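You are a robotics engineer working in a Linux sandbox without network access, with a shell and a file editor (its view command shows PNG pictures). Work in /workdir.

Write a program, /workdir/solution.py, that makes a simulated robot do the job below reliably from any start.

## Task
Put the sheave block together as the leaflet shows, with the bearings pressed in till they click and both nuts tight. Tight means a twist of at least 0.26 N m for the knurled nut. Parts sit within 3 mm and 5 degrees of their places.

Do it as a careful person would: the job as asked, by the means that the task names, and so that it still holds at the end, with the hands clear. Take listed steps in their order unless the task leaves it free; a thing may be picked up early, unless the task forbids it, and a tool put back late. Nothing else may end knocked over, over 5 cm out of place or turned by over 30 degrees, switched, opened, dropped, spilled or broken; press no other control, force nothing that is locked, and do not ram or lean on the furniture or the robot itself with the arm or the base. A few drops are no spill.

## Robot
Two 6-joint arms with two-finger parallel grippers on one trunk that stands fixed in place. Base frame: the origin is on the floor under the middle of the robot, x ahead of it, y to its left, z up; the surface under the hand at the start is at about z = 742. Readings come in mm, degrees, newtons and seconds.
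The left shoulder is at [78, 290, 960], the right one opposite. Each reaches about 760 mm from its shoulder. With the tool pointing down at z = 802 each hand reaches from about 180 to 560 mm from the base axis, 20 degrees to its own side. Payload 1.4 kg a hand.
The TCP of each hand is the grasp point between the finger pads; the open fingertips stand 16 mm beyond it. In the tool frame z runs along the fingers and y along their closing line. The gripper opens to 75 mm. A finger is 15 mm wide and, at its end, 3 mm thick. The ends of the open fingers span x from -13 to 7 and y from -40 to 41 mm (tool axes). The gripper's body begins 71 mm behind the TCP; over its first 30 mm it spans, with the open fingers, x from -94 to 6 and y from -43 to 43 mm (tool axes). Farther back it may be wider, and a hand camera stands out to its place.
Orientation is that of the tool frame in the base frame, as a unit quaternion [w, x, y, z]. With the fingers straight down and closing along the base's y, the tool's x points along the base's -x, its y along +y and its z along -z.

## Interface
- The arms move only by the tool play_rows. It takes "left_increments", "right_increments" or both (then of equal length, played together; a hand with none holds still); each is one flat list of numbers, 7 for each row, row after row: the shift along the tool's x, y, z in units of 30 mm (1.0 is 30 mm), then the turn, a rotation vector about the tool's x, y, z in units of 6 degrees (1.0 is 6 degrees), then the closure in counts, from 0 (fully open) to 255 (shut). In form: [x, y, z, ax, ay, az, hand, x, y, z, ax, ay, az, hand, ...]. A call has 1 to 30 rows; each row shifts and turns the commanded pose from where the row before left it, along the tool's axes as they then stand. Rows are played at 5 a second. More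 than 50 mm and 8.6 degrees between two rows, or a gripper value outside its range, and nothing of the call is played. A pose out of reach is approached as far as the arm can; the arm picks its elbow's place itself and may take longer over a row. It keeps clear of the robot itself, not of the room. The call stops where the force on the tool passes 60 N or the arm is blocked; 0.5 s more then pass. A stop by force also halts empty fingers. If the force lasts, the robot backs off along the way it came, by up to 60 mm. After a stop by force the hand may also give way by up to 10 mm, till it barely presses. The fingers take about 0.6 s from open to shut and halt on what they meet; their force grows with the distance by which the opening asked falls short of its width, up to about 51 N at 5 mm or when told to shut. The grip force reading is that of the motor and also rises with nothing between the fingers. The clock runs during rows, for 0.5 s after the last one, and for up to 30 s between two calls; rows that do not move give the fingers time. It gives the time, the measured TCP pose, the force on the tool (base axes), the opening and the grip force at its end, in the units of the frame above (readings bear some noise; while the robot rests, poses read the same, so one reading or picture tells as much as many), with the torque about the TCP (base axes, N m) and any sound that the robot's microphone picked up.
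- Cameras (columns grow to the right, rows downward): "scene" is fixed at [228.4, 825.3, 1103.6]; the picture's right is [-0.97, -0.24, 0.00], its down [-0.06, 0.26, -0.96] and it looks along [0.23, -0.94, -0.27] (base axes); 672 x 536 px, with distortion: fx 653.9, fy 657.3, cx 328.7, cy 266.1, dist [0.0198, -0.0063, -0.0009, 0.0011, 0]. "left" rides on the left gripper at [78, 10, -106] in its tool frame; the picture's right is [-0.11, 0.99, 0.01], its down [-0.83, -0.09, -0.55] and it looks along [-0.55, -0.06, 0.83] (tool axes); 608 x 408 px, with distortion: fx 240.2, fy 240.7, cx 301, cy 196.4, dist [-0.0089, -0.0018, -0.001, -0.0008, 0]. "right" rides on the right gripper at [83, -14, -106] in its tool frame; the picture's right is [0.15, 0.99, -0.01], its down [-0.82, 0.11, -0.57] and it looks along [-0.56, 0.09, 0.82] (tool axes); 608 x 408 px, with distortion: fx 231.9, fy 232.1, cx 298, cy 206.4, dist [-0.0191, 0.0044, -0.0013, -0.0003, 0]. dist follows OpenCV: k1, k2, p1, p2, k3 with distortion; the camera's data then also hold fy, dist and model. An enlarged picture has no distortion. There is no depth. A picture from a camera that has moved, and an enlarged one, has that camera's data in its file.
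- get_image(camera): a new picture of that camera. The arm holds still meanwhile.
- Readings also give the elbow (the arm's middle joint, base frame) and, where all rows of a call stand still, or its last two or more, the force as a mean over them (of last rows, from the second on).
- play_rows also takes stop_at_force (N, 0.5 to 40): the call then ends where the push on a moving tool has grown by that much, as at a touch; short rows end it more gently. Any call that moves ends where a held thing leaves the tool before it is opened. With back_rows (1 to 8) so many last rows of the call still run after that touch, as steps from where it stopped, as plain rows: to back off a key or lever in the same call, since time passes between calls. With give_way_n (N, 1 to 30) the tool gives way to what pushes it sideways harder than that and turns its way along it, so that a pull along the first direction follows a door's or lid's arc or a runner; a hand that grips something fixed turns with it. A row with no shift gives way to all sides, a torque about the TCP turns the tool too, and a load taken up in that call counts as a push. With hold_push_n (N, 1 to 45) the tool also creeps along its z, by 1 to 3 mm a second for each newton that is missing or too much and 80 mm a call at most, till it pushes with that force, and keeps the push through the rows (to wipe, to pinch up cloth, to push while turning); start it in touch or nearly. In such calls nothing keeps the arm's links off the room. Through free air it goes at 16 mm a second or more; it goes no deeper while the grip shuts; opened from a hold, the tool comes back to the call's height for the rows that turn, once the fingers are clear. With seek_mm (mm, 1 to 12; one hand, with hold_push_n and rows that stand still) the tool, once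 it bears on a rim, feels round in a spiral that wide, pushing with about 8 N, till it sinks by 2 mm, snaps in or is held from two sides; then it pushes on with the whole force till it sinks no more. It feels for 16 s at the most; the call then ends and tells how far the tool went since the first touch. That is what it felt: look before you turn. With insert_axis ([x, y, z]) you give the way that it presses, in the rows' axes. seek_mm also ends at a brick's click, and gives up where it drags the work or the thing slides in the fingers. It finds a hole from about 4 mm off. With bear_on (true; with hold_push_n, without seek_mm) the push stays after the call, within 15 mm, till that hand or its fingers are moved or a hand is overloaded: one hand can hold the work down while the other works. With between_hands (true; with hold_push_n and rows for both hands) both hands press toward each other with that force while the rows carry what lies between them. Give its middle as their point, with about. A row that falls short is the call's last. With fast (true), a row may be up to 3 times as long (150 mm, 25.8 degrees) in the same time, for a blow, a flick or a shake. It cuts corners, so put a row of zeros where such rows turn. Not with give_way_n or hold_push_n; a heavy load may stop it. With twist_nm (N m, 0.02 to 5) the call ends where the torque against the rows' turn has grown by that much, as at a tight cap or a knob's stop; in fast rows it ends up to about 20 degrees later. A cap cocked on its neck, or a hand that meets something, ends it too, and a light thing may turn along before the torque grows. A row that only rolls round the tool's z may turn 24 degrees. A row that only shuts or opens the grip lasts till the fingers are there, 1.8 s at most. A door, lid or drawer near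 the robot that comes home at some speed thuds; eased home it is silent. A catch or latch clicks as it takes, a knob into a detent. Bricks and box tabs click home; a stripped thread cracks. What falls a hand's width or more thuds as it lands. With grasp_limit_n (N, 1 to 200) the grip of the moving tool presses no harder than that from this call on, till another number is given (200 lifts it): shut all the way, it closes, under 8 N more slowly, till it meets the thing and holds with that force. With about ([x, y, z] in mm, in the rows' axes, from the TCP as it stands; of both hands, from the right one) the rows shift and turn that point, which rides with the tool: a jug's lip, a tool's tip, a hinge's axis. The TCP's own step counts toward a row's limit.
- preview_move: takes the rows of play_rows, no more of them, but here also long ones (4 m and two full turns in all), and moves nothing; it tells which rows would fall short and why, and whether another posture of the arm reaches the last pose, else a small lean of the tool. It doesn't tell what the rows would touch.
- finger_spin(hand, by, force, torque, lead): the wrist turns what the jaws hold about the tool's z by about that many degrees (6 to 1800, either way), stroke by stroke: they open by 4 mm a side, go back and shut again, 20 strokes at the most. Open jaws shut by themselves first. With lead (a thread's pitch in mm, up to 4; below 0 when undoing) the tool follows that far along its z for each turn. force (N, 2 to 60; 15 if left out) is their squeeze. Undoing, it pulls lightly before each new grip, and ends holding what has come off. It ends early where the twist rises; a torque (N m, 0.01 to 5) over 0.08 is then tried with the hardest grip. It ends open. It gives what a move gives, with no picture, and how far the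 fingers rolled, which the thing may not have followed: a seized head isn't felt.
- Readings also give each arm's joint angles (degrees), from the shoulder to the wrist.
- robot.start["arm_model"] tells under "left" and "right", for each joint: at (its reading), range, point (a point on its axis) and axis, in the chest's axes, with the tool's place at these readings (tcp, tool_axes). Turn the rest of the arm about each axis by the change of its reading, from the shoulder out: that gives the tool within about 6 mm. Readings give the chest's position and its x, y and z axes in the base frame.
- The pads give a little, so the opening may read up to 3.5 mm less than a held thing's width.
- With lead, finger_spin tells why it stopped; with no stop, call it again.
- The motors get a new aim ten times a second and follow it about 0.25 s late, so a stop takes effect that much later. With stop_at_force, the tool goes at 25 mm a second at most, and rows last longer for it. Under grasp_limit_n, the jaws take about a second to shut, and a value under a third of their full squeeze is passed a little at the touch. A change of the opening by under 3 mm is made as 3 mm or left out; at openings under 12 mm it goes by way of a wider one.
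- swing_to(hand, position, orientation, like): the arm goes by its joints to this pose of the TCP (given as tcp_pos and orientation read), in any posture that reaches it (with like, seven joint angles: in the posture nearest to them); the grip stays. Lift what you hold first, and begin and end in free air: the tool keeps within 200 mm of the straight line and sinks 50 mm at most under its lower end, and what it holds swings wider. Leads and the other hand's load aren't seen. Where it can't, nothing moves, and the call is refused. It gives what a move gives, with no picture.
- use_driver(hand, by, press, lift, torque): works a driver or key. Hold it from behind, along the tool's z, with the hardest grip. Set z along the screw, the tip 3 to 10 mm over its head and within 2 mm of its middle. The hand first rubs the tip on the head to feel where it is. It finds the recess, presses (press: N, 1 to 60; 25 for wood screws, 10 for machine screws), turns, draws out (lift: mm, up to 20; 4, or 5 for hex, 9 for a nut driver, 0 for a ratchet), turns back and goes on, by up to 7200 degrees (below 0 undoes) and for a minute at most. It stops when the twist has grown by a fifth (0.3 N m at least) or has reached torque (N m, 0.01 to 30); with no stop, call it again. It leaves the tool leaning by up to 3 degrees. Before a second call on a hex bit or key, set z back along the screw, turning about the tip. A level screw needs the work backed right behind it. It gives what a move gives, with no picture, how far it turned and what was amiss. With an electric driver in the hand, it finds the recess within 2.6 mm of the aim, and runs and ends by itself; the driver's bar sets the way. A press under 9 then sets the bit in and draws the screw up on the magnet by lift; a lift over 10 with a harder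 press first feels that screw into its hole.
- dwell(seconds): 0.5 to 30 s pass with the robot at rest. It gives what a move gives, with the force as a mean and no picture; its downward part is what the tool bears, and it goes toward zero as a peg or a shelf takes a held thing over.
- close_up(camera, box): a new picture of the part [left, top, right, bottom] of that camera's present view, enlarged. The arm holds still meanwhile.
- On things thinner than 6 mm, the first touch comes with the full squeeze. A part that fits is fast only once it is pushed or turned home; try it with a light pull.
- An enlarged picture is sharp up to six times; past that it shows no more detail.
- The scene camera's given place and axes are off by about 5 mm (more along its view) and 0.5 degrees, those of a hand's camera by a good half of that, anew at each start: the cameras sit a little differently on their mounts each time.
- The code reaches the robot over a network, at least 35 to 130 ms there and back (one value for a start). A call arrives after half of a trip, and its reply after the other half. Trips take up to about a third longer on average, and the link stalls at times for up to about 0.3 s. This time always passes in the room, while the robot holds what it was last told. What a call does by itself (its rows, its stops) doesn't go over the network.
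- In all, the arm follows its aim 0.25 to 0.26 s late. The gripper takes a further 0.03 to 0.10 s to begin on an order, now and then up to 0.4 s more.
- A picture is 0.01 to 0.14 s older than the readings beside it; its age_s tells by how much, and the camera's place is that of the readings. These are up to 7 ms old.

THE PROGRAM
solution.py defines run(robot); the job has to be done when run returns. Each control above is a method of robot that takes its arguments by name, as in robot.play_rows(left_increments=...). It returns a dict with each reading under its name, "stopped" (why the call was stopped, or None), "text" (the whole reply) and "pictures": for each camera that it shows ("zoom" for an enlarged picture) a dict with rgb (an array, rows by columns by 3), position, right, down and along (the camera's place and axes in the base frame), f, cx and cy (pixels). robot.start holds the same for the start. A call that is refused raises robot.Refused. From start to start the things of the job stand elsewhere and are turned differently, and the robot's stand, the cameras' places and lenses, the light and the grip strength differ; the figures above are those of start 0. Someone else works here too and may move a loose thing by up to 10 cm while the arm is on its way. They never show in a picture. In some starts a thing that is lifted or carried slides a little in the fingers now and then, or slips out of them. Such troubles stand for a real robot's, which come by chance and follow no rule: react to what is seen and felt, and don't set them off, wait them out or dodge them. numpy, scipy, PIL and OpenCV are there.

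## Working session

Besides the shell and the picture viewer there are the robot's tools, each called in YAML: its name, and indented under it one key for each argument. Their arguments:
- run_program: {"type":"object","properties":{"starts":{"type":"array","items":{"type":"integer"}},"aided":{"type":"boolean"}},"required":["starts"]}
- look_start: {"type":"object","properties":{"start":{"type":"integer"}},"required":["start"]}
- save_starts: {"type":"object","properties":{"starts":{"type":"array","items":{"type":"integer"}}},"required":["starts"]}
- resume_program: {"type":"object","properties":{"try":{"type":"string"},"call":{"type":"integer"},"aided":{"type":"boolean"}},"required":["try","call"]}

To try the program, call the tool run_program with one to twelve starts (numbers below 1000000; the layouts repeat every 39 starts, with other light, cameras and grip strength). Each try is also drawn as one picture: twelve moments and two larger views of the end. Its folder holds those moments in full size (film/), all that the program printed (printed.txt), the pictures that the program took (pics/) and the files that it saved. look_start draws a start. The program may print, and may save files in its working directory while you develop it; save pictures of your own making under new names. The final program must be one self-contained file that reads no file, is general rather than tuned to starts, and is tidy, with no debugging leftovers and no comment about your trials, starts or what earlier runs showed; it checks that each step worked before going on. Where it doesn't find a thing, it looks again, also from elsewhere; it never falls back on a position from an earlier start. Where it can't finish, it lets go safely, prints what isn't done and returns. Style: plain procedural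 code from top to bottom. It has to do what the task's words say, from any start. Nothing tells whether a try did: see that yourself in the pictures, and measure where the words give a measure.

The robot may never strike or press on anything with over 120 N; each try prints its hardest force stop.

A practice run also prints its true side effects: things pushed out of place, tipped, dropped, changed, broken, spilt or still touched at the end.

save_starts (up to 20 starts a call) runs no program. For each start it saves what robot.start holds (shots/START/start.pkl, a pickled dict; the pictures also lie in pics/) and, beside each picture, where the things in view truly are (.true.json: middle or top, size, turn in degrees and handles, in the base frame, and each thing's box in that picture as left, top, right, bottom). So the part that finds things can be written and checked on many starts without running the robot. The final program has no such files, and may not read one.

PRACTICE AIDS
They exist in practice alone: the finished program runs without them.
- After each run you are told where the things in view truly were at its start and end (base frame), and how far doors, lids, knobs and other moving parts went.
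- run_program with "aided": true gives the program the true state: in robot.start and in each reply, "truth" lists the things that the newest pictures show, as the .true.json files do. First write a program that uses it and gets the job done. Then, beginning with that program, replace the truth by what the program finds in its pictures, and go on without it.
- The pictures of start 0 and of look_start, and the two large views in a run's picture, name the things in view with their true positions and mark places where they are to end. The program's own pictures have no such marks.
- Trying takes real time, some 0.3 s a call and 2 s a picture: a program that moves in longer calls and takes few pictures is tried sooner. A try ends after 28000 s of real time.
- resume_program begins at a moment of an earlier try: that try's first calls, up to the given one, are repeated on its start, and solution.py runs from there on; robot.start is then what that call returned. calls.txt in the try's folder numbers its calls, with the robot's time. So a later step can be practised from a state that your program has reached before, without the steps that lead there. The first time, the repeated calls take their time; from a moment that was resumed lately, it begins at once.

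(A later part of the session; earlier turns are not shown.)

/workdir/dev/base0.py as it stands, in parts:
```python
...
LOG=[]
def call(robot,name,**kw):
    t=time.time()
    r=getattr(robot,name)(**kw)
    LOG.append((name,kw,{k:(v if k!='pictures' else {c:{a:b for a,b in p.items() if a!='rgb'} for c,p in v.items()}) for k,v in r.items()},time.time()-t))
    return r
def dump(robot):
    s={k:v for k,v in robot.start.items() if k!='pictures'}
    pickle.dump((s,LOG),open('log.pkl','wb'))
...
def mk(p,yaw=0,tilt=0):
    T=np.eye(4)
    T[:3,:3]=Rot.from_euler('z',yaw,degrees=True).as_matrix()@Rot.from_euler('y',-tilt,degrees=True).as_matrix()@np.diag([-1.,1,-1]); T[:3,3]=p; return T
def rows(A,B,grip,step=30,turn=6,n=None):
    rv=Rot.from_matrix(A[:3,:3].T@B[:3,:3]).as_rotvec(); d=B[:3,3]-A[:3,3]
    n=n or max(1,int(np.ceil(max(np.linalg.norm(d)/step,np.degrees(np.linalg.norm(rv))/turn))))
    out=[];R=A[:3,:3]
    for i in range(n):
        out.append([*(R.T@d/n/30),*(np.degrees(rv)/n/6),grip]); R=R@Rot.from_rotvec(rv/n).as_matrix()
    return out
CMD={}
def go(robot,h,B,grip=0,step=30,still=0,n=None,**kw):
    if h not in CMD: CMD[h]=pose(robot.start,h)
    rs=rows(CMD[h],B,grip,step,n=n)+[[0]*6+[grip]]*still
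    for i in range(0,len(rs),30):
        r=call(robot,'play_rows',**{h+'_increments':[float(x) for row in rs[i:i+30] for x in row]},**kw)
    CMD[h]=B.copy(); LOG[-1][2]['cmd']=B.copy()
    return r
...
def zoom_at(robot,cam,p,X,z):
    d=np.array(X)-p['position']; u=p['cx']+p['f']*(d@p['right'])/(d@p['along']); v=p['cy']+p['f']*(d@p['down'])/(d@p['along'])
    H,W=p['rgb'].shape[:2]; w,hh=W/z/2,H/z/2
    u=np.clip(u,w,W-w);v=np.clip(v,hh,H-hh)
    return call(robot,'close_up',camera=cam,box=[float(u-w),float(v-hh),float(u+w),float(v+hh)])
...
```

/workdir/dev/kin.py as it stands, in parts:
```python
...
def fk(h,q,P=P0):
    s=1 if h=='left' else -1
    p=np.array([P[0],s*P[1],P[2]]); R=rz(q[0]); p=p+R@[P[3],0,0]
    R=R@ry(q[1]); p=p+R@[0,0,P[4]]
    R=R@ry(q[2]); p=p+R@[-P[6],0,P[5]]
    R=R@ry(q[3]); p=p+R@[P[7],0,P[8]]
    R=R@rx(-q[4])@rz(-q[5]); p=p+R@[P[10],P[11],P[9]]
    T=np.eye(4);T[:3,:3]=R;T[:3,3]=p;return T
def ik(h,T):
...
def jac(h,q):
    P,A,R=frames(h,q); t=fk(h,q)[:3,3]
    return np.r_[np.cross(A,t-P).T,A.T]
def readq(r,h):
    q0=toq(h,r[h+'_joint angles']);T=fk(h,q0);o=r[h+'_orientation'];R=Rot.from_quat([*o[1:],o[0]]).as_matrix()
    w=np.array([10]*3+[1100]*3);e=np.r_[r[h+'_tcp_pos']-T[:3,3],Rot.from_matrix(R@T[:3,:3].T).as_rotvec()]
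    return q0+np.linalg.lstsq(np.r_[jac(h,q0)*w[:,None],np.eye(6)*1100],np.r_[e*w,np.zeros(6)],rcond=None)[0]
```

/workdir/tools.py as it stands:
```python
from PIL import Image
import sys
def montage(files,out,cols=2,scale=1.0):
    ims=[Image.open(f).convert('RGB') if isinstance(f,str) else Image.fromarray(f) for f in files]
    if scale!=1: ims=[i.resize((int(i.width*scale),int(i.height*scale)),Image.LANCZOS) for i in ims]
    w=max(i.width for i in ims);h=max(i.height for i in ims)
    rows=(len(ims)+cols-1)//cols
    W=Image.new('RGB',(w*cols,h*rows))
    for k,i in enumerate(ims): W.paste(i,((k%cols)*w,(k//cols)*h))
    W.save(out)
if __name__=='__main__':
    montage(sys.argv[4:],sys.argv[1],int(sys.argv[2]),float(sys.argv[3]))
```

View /workdir/v/a.png

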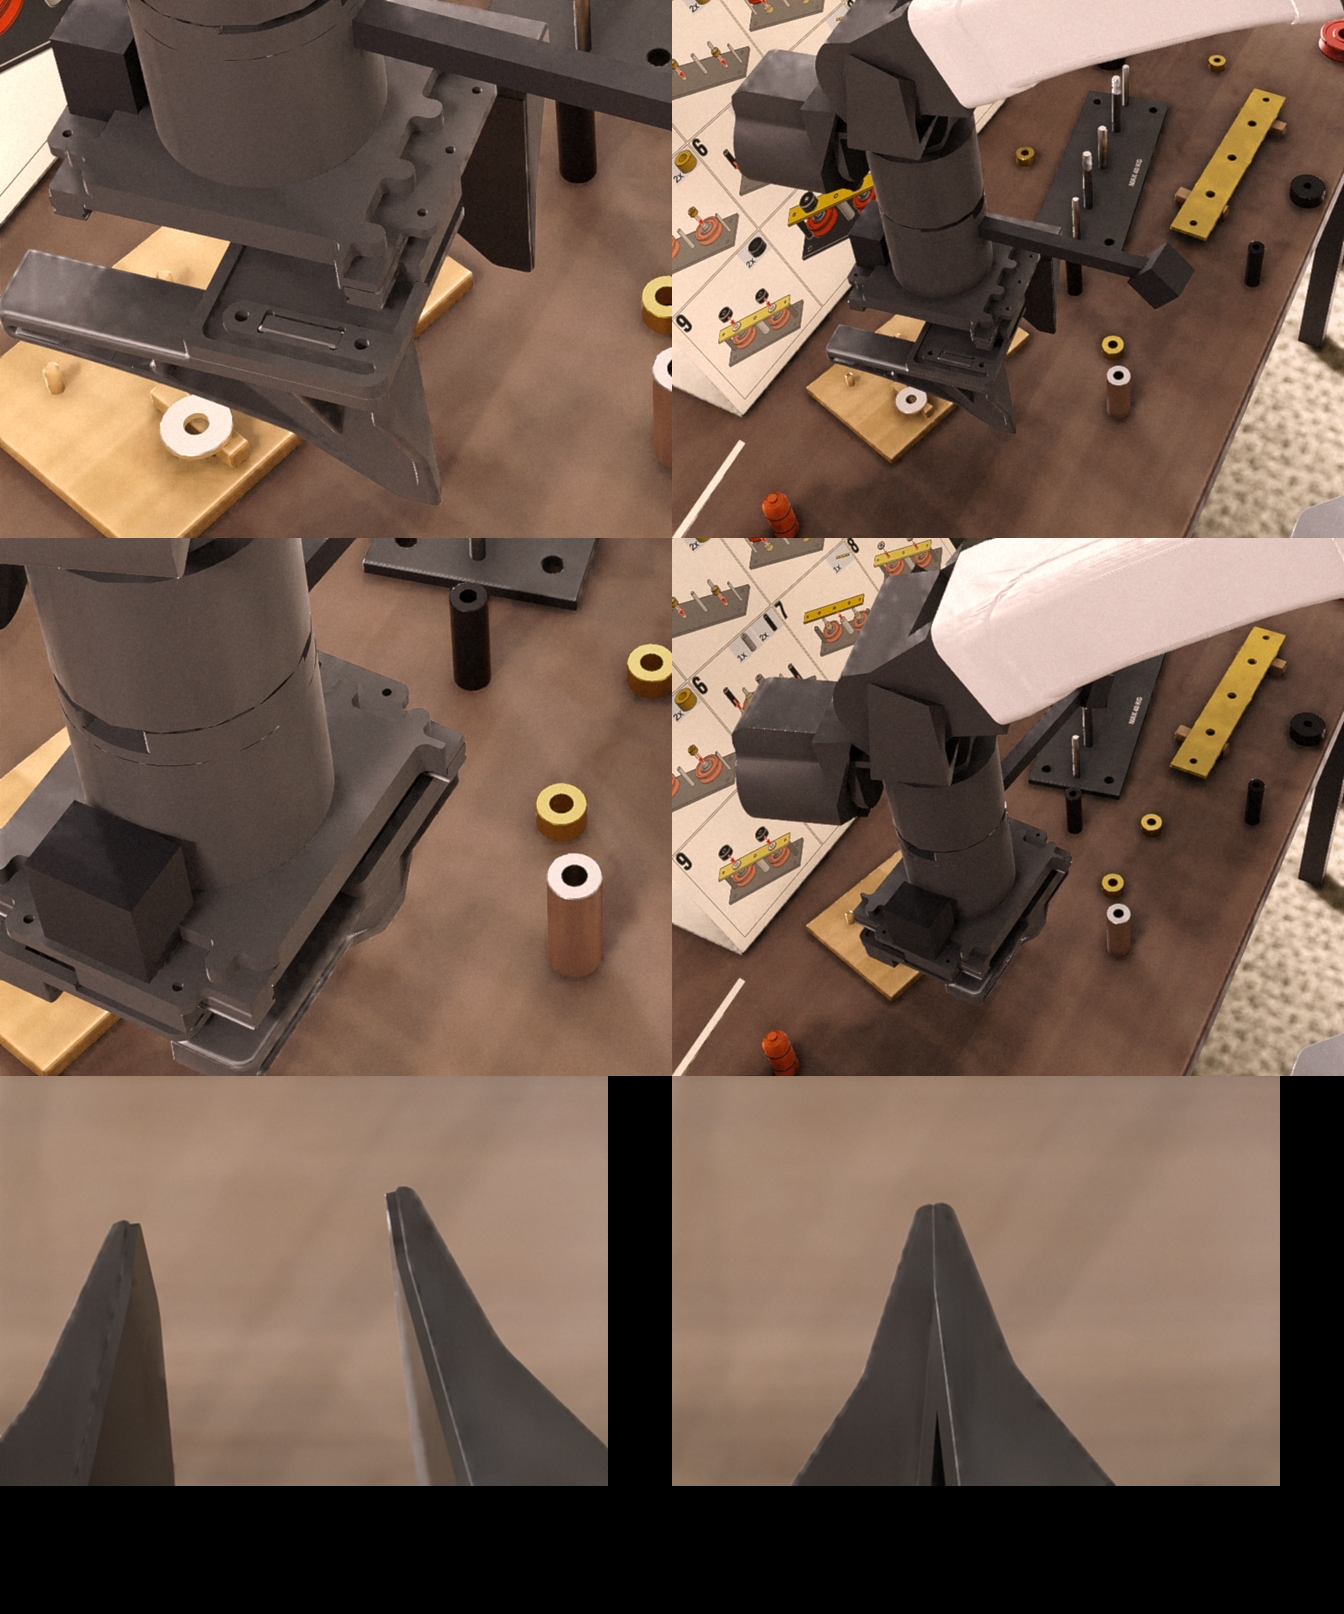

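```bash
cd /workdir && cat >> dev/base0.py <<'E'
def swing(robot,h,T):
    o=Rot.from_matrix(T[:3,:3]).as_quat()
    r=call(robot,'swing_to',hand=h,position=T[:3,3].tolist(),orientation=[float(o[3]),*map(float,o[:3])]);CMD[h]=T.copy();LOG[-1][2]['cmd']=T.copy();return r
def seq(robot,h,Ts,grip=0,**kw):
    rs=[]
    for T in Ts: rs+=rows(CMD[h],T,grip,n=1);CMD[h]=T.copy()
    r=call(robot,'play_rows',**{h+'_increments':[float(x) for row in rs for x in row]},**kw);LOG[-1][2]['cmd']=T.copy();return r
E
cat dev/base0.py dev/kin.py > solution.py; cat >> solution.py <<'E'
def run(robot):
    sc=robot.start['pictures']['scene']
    swing(robot,'left',mk([330,420,1020],13,0)); 
    zoom_at(robot,'scene',sc,[350,420,1050],2.2);zoom_at(robot,'scene',sc,[330,420,1020],6)
    go(robot,'left',mk([330,420,1020],-77,0),grip=120);zoom_at(robot,'scene',sc,[330,420,1050],2.2);zoom_at(robot,'scene',sc,[330,420,1020],6)
    go(robot,'left',mk([250,400,1000]))
    h='right'
    r=swing(robot,h,mk([470,-60,950],0,18))
    r=go(robot,h,mk([470,-60,880],0,18)); q0=ik(h,CMD[h])
    rng=np.random.default_rng(1)
    for mode in ['step','pulse']:
      for name,m in [('wrist',np.array([0,0,0,1.5,1.3,1.3])),('big',np.array([1,2,1.5,0,0,0]))]:
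        for i in range(25):
            q=readq(r,h); r=seq(robot,h,[fk(h,q)]); q1=readq(r,h)
            s=np.radians(m*rng.uniform(.2,1,6)*np.where(rng.normal(size=6)*.02+q0-q1>0,1,-1))*(1.5 if mode=='pulse' else 1)
            r=seq(robot,h,[fk(h,q1+s)]+([fk(h,q1)] if mode=='pulse' else []))
            LOG[-1][2].update(tag=mode+name,s=s,m=readq(r,h)-q1,relax=q1-q)
    for n in [2,4]:
      for i in range(15):
        q=q0+np.radians(rng.normal(size=6)*.3); D=np.radians([1.5,-3,3,2.5,2,2])
        r=seq(robot,h,[fk(h,q+D)]*2+[fk(h,q+D*(1-k/n)) for k in range(1,n+1)]); LOG[-1][2].update(tag='rep%d'%n,m=readq(r,h)-q)
    dump(robot)
E
```

```text
(no output)
```

run_program:
  starts: [0]

```text
start 0: the program ran to its end; ended at 227 s after 239 calls; force stops 0; side effects: none; picture: runs/007_start0/film.png
truly, at the start (base frame, mm): pulley wall plate middle [467.0, -6.0, 778.0], turned -85.0 degrees; cover plate middle [352.0, -48.0, 756.0], turned -97.0 degrees; steel pillar middle [366.0, 241.0, 765.0], turned -61.0 degrees; brass spacer middle [543.0, 3.0, 747.0], turned 37.0 degrees; brass spacer middle [378.0, 120.0, 747.0], turned -159.0 degrees; pulley sheave middle [282.0, -273.0, 751.0], turned 160.0 degrees; keeper roller middle [299.0, 81.0, 764.0], turned -18.0 degrees; thick washer middle [515.0, 295.0, 759.0], turned -133.0 degrees; brass spacer middle [405.0, -195.0, 747.0], turned 60.0 degrees; brass spacer middle [389.0, 190.0, 747.0], turned -15.0 degrees; pulley sheave middle [499.0, -243.0, 751.0], turned 178.0 degrees; keeper roller middle [441.0, 140.0, 764.0], turned 18.0 degrees; thick washer middle [500.0, 233.0, 759.0], turned -120.0 degrees; flanged bearing middle [370.0, -381.0, 750.0], turned 72.0 degrees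; knurled nut middle [516.0, -169.0, 749.0], turned 35.0 degrees; flanged bearing middle [449.0, -333.0, 750.0], turned 56.0 degrees
truly, at the end (base frame, mm): pulley wall plate middle [467.0, -6.0, 778.0], turned -85.0 degrees; cover plate middle [352.0, -48.0, 756.0], turned -97.0 degrees; steel pillar middle [366.0, 241.0, 765.0], turned -61.0 degrees; brass spacer middle [543.0, 3.0, 747.0], turned 37.0 degrees; brass spacer middle [378.0, 120.0, 747.0], turned -159.0 degrees; pulley sheave middle [282.0, -273.0, 751.0], turned 160.0 degrees; keeper roller middle [299.0, 81.0, 764.0], turned -18.0 degrees; thick washer middle [515.0, 295.0, 759.0], turned -133.0 degrees; brass spacer middle [405.0, -195.0, 747.0], turned 60.0 degrees; brass spacer middle [389.0, 190.0, 747.0], turned -15.0 degrees; pulley sheave middle [499.0, -243.0, 751.0], turned 178.0 degrees; keeper roller middle [441.0, 140.0, 764.0], turned 18.0 degrees; thick washer middle [500.0, 233.0, 759.0], turned -120.0 degrees; flanged bearing middle [370.0, -381.0, 750.0], turned 72.0 degrees; knurled nut middle [516.0, -169.0, 749.0], turned 35.0 degrees; flanged bearing middle [449.0, -333.0, 750.0], turned 56.0 degrees
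```

```bash
cd /workdir/dev; cat > t6.py <<'E'
from kin import *; import pickle,glob,cv2
np.set_printoptions(precision=2,suppress=True,linewidth=220)
s,L=pickle.load(open(sorted(glob.glob('../runs/*/log.pkl'))[-1],'rb'));h='right'
im=np.full((400,1500,3),255,np.uint8)
for a,mode in enumerate(['step','pulse']):
  for name,js in [('big',[0,1,2]),('wrist',[3,4,5])]:
    R=[r for n,kw,r,t in L if r.get('tag')==mode+name]
    S=np.degrees([r['s'] for r in R]);M=np.degrees([r['m'] for r in R]);print(mode,name,'m sd',M.std(0),'relax sd',np.degrees([r['relax'] for r in R]).std(0))
    for j in js:
        for k in range(5): cv2.line(im,(j*250+k*50,a*200),(j*250+k*50,a*200+180),(200,200,200));cv2.line(im,(j*250,a*200+180-k*50),(j*250+200,a*200+180-k*50),(200,200,200))
        for x,y in zip(S[:,j],M[:,j]): cv2.circle(im,(int(j*250+abs(x)*100),int(a*200+180-y*np.sign(x)*100)),3,(255,0,0) if x>0 else (0,0,255),-1)
for n in [2,4]:
    M=np.degrees([r['m'] for _,kw,r,t in L if r.get('tag')=='rep%d'%n]);print(n,M.mean(0),M.std(0))
cv2.imwrite('../v/b.png',im)
E
python3 t6.py; cd ..; python3 tools.py v/a.png 2 1 runs/007*/pics/*zoom.png; cat runs/007*/pics/*zoom.json
```

```text
step big m sd [0.37 0.41 0.41 0.13 0.04 0.04] relax sd [0.09 0.08 0.17 0.16 0.04 0.03]
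step wrist m sd [0.06 0.03 0.09 0.59 0.48 0.52] relax sd [0.04 0.03 0.11 0.16 0.07 0.06]
pulse big m sd [0.18 0.42 0.49 0.19 0.06 0.04] relax sd [0.07 0.03 0.11 0.07 0.05 0.03]
pulse wrist m sd [0.08 0.03 0.09 0.17 0.22 0.3 ] relax sd [0.06 0.02 0.05 0.07 0.06 0.05]
2 [ 0.28 -0.83  0.46  0.45  0.59  0.52] [0.15 0.21 0.46 0.32 0.11 0.17]
4 [ 0.28 -0.51  0.24  0.57  0.49  0.47] [0.1  0.2  0.44 0.3  0.15 0.1 ]
{"position": [228.4, 825.3, 1103.6], "right": [-0.9706, -0.2406, 0.0], "down": [-0.0641, 0.2588, -0.9638], "along": [0.2319, -0.9355, -0.2666], "f": 1440.2, "cx": 406.0, "cy": 475.3, "age_s": 0.078}{"position": [228.4, 825.3, 1103.6], "right": [-0.9706, -0.2406, 0.0], "down": [-0.0641, 0.2588, -0.9638], "along": [0.2319, -0.9355, -0.2666], "f": 3924.2, "cx": 346.2, "cy": 551.7, "age_s": 0.101}{"position": [228.4, 825.3, 1103.6], "right": [-0.9706, -0.2406, 0.0], "down": [-0.0641, 0.2588, -0.9638], "along": [0.2319, -0.9355, -0.2666], "f": 1440.6, "cx": 339.9, "cy": 473.3, "age_s": 0.09}{"position": [228.4, 825.3, 1103.6], "right": [-0.9706, -0.2406, 0.0], "down": [-0.0641, 0.2588, -0.9638], "along": [0.2319, -0.9355, -0.2666], "f": 3924.2, "cx": 346.2, "cy": 551.7, "age_s": 0.08}
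```

View /workdir/v/a.png

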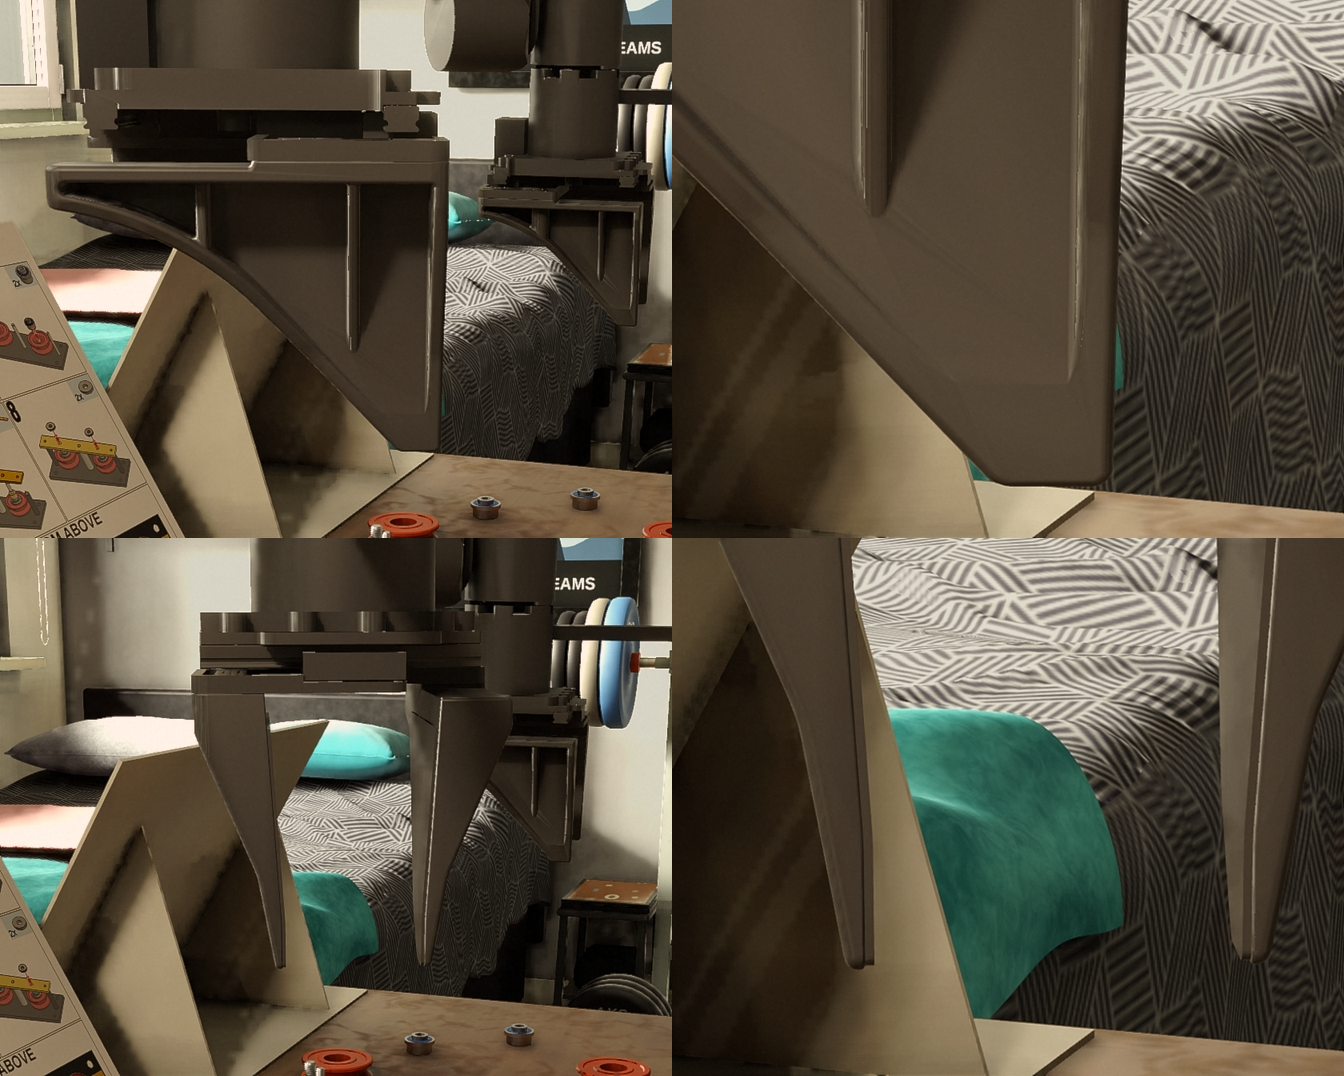

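View /workdir/v/b.png

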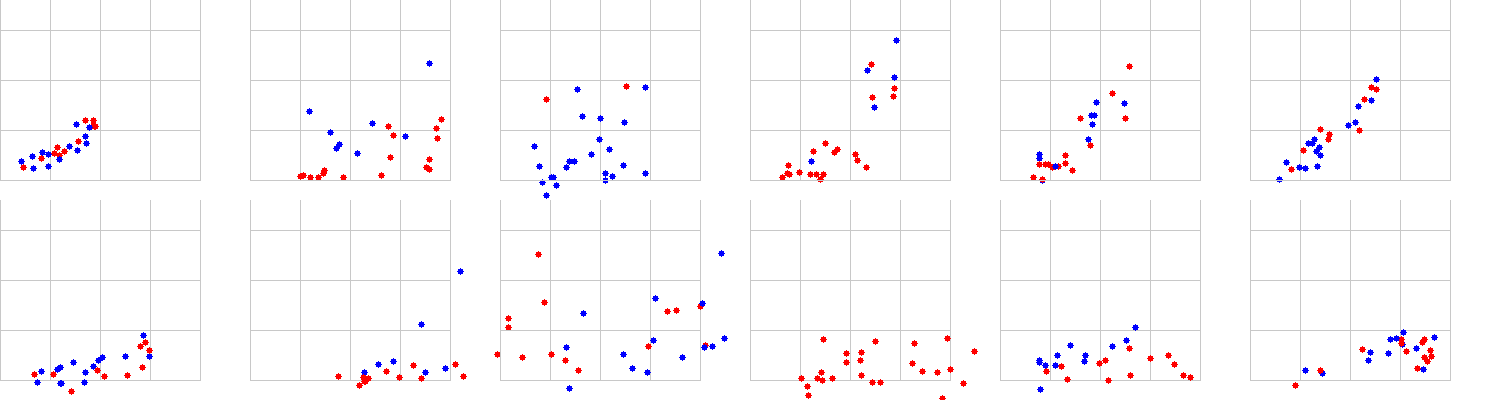

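```bash
cd /workdir/dev; cat > t7.py <<'E'
from kin import *; import pickle,glob,cv2
np.set_printoptions(precision=2,suppress=True,linewidth=220)
s,L=pickle.load(open(sorted(glob.glob('../runs/*/log.pkl'))[-1],'rb'));h='right'
for n in [2,4]:
    R=[r for _,kw,r,t in L if r.get('tag')=='rep%d'%n]
    E=np.array([r[h+'_tcp_pos']-r['cmd'][:3,3] for r in R]);print(E.mean(0),E.std(0))
for r in R[:10]:
    q=readq(r,h);print(np.degrees(r['m']),r[h+'_tcp_pos']-r['cmd'][:3,3],jac(h,q).T@np.r_[np.array(r[h+'_ft_force'])/1000,r[h+'_moment']])
print(np.degrees(q))
for tag in ['stepbig','stepwrist']:
  for r in [r for _,kw,r,t in L if r.get('tag')==tag][:14]:
    q=readq(r,h);print(np.degrees(r['s'])[:5],np.degrees(r['m'])[:5],np.degrees(r['relax'])[:5],jac(h,q).T@np.r_[np.array(r[h+'_ft_force'])/1000,r[h+'_moment']],r[h+'_ft_force'],r[h+'_moment'])
E
python3 t7.py
```

```text
[-4.56  1.53  4.11] [0.63 1.38 1.17]
[-4.32  1.39  2.56] [0.85 0.89 0.86]
[ 0.41 -0.5   0.31  0.62  0.54  0.37] [-5.46  2.2   2.15] [-0.42  0.18  1.13  1.11 -0.11  0.16]
[ 0.33 -0.47  0.47  0.35  0.6   0.42] [-4.95  1.92  1.22] [-0.5   1.06  2.56  2.08 -0.13  0.27]
[ 0.29 -0.6   0.31  0.64  0.34  0.62] [-4.58  0.75  2.89] [0.14 0.23 0.46 0.39 0.07 0.09]
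[ 0.24 -0.68  0.67  0.05  0.29  0.45] [-3.52  0.89  2.1 ] [0.57 1.57 3.07 2.26 0.2  0.17]
[ 0.27 -0.31 -0.11  0.85  0.56  0.48] [-4.24  1.56  2.53] [-0.37 -0.12  0.25  0.35 -0.08  0.07]
[ 0.19 -0.27 -0.43  1.05  0.62  0.55] [-3.4   1.48  3.72] [0.47 1.53 2.96 2.25 0.22 0.21]
[ 0.12 -0.87  0.94  0.19  0.66  0.71] [-5.06 -0.25  2.2 ] [0.39 1.79 3.07 2.19 0.19 0.21]
[ 0.39 -0.38  0.15  0.74  0.31  0.32] [-4.94  1.55  1.87] [-0.26  0.76  2.46  2.15 -0.04  0.25]
[ 0.33 -0.74  0.78  0.22  0.41  0.53] [-5.12  1.1   1.88] [-0.19  1.    2.74  2.31 -0.03  0.27]
[ 0.44 -0.42 -0.29  0.51  0.24  0.4 ] [-2.41  3.33  4.43] [ 0.56 -0.44 -0.54 -0.28  0.2  -0.01]
[ 31.32  41.82  69.22  53.5   -8.46 -29.86]
[-0.6   1.08  0.99  0.    0.  ] [-0.25  0.26  0.41  0.1   0.04] [-0.04 -0.02  0.    0.08 -0.04] [0.2  0.19 0.87 0.8  0.05 0.05] [-3.2, -1.4, 0.0] [0.0, -0.04, -0.01]
[-0.96 -1.44  1.   -0.    0.  ] [-0.53 -0.44  0.61  0.11 -0.  ] [ 0.07 -0.09  0.04 -0.01 -0.04] [ 0.06 -0.27 -1.44 -1.37  0.01 -0.14] [4.9, 3.0, -0.2] [-0.01, 0.0, -0.01]
[-0.24 -0.51  0.4   0.    0.  ] [-0.13 -0.04  0.13 -0.    0.05] [ 0.16 -0.12  0.25  0.   -0.02] [-0.09 -0.2  -1.03 -0.97 -0.04 -0.13] [3.6, 2.0, -0.1] [-0.02, 0.01, -0.05]
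[ 0.87 -0.68  1.05 -0.   -0.  ] [ 0.36 -0.03 -0.    0.18  0.  ] [ 0.06  0.04 -0.01  0.   -0.01] [-0.61 -0.86 -1.23 -0.84 -0.25  0.01] [3.3, 0.4, 1.3] [0.01, -0.07, 0.03]
[-0.93  1.22  0.66  0.   -0.  ] [-0.6   0.56  0.13  0.07  0.06] [-0.12  0.07  0.03 -0.04 -0.  ] [0.16 0.69 1.37 1.01 0.02 0.08] [-4.0, -1.9, -1.0] [0.0, -0.1, 0.0]
[ 0.85 -1.88  1.1  -0.   -0.  ] [ 0.44 -0.42  0.3   0.09 -0.04] [ 0.08  0.08 -0.08  0.09 -0.04] [-0.55 -0.63 -2.4  -2.21 -0.19 -0.15] [8.3, 3.5, -0.1] [0.03, -0.04, 0.01]
[-0.54  0.6   1.46 -0.    0.  ] [-0.26  0.69  0.06  0.2   0.09] [-0.12  0.01  0.11 -0.03  0.03] [0.19 0.75 1.63 1.25 0.05 0.14] [-4.8, -2.4, -0.9] [0.02, -0.07, 0.04]
[ 0.69  0.8   0.42 -0.    0.  ] [ 0.33  0.47 -0.02  0.06  0.01] [ 0.14  0.16 -0.55  0.28 -0.09] [-0.45 -0.12  0.62  0.71 -0.12  0.07] [-2.3, -2.4, 0.7] [0.06, -0.03, -0.02]
[ 0.43 -1.92  1.45 -0.    0.  ] [ 0.27 -0.6   0.93 -0.    0.02] [-0.06 -0.04 -0.02  0.12  0.04] [ 0.15 -0.04 -0.65 -0.67  0.06 -0.09] [2.2, 1.7, -0.4] [0.01, 0.0, -0.01]
[ 0.34 -1.38  0.35 -0.    0.  ] [ 0.11 -0.53  0.34 -0.07  0.03] [-0.02  0.04  0.08 -0.1  -0.  ] [ 0.47 -0.79 -2.33 -1.99  0.16 -0.24] [6.5, 5.1, 0.4] [-0.01, 0.01, -0.03]
[ 0.77  0.89  0.92 -0.   -0.  ] [ 0.56  0.35  0.25 -0.09 -0.02] [-0.04  0.08 -0.09  0.16 -0.  ] [-0.45 -0.3   0.53  0.7  -0.16  0.09] [-2.3, -2.5, 1.1] [0.04, -0.06, -0.01]
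[-0.65  1.79  0.54 -0.   -0.  ] [-0.28  1.17  0.02 -0.02  0.01] [-0.05  0.06  0.01  0.08 -0.02] [ 0.62 -1.16 -0.82 -0.15  0.21  0.01] [0.0, 1.4, 2.6] [-0.03, 0.07, 0.06]
[-0.93 -1.77  0.57 -0.   -0.  ] [-0.55 -0.13 -0.06  0.12  0.04] [ 0.12 -0.04 -0.12  0.31 -0.04] [ 0.79  0.18 -0.77 -0.93  0.26 -0.16] [2.4, 3.4, -1.2] [-0.01, -0.03, -0.01]
[ 0.33  1.55  0.77 -0.    0.  ] [ 0.23  0.44  0.91 -0.13 -0.03] [ 0.07 -0.03  0.07 -0.02 -0.01] [-0.09  0.57  1.82  1.55  0.01  0.11] [-5.6, -3.5, 0.0] [0.06, -0.04, -0.02]
[-0.    0.    0.   -1.44 -0.58] [ 0.16  0.01 -0.26 -0.83 -0.13] [ 0.14  0.07 -0.44  0.52  0.06] [-0.04  0.72  1.69  1.4   0.09  0.13] [-4.7, -3.0, -0.7] [0.07, 0.08, 0.03]
[-0.   -0.    0.   -0.84  0.4 ] [-0.08 -0.02 -0.08 -0.28  0.22] [ 0.06 -0.01 -0.1   0.09 -0.2 ] [-0.61  0.9   1.99  1.61 -0.22  0.15] [-4.9, -4.3, -1.0] [-0.03, 0.01, -0.05]
[-0.    0.    0.   -0.63  0.43] [ 0.07 -0.01 -0.08 -0.28 -0.01] [-0.02 -0.01 -0.    0.01 -0.  ] [-0.12  0.45  1.17  0.99 -0.06  0.04] [-3.4, -2.2, -0.4] [-0.02, -0.01, -0.06]
[-0.   -0.    0.   -0.37  0.93] [-0.1  -0.02  0.04 -0.06  0.55] [-0.03  0.02 -0.04  0.06 -0.06] [-0.11 -0.28 -0.58 -0.41 -0.05 -0.01] [1.8, 0.8, 0.5] [-0.05, 0.06, 0.01]
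[-0.    0.    0.    1.24 -0.46] [-0.01 -0.   -0.03  0.72 -0.16] [-0.04  0.01  0.    0.01 -0.04] [ 0.45 -0.11 -0.02  0.03  0.17 -0.01] [-0.7, 0.6, 0.2] [0.03, -0.02, 0.03]
[-0.    0.    0.   -1.16 -1.13] [-0.07 -0.01 -0.31 -0.13 -0.86] [-0.01  0.03 -0.01 -0.06  0.09] [ 0.34 -0.   -0.08 -0.05  0.17 -0.08] [0.0, 0.9, 0.1] [0.01, 0.09, -0.04]
[-0.   -0.    0.   -0.33  0.96] [ 0.02  0.03  0.02 -0.02  0.77] [ 0.01 -0.02 -0.   -0.07  0.1 ] [0.08 0.3  0.97 0.89 0.   0.1 ] [-3.1, -1.7, -0.1] [-0.04, 0.01, 0.01]
[ 0.    0.    0.   -0.5  -0.65] [ 0.05 -0.01  0.02 -0.08 -0.16] [ 0.04 -0.01 -0.02  0.02 -0.1 ] [ 0.29 -0.12 -0.25 -0.16  0.14 -0.04] [0.5, 1.0, 0.3] [-0.01, 0.09, 0.0]
[ 0.   -0.    0.    1.17  0.94] [-0.14 -0.05  0.04  1.1   0.65] [0.04 0.   0.01 0.   0.05] [ 0.4  -0.33 -1.16 -1.03  0.09 -0.06] [3.4, 2.9, 0.2] [-0.06, 0.01, 0.05]
[ 0.    0.    0.   -0.39 -0.53] [-0.05  0.01 -0.01 -0.15 -0.12] [ 0.04  0.06 -0.01  0.02 -0.03] [0.17 0.41 1.06 0.93 0.12 0.03] [-3.3, -1.5, -0.3] [0.03, 0.07, -0.03]
[-0.   -0.    0.   -0.74 -0.73] [-0.06 -0.03  0.03 -0.06 -0.1 ] [ 0.09 -0.02  0.01  0.02  0.  ] [ 0.14  0.25  0.63  0.55  0.1  -0.  ] [-2.0, -0.8, -0.2] [0.03, 0.05, -0.03]
[-0.    0.    0.   -1.21  0.88] [ 0.04 -0.08  0.05 -1.16  0.41] [-0.02  0.05  0.06 -0.54 -0.1 ] [-0.11 -0.97 -2.14 -1.69 -0.06 -0.14] [6.2, 3.5, 1.3] [-0.06, 0.06, -0.01]
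[-0.    0.    0.   -1.22 -0.81] [-0.06 -0.09  0.07 -0.83 -0.61] [ 0.03  0.06  0.15 -0.02  0.09] [ 0.24 -1.33 -2.04 -1.38  0.09 -0.09] [4.6, 3.2, 2.2] [-0.02, 0.06, 0.05]
[-0.   -0.    0.    1.47  0.91] [0.   0.04 0.02 1.39 0.64] [ 0.02  0.08 -0.09 -0.    0.05] [-0.18  1.18  2.36  1.79 -0.06  0.11] [-6.3, -4.1, -1.7] [0.04, -0.08, -0.06]
```

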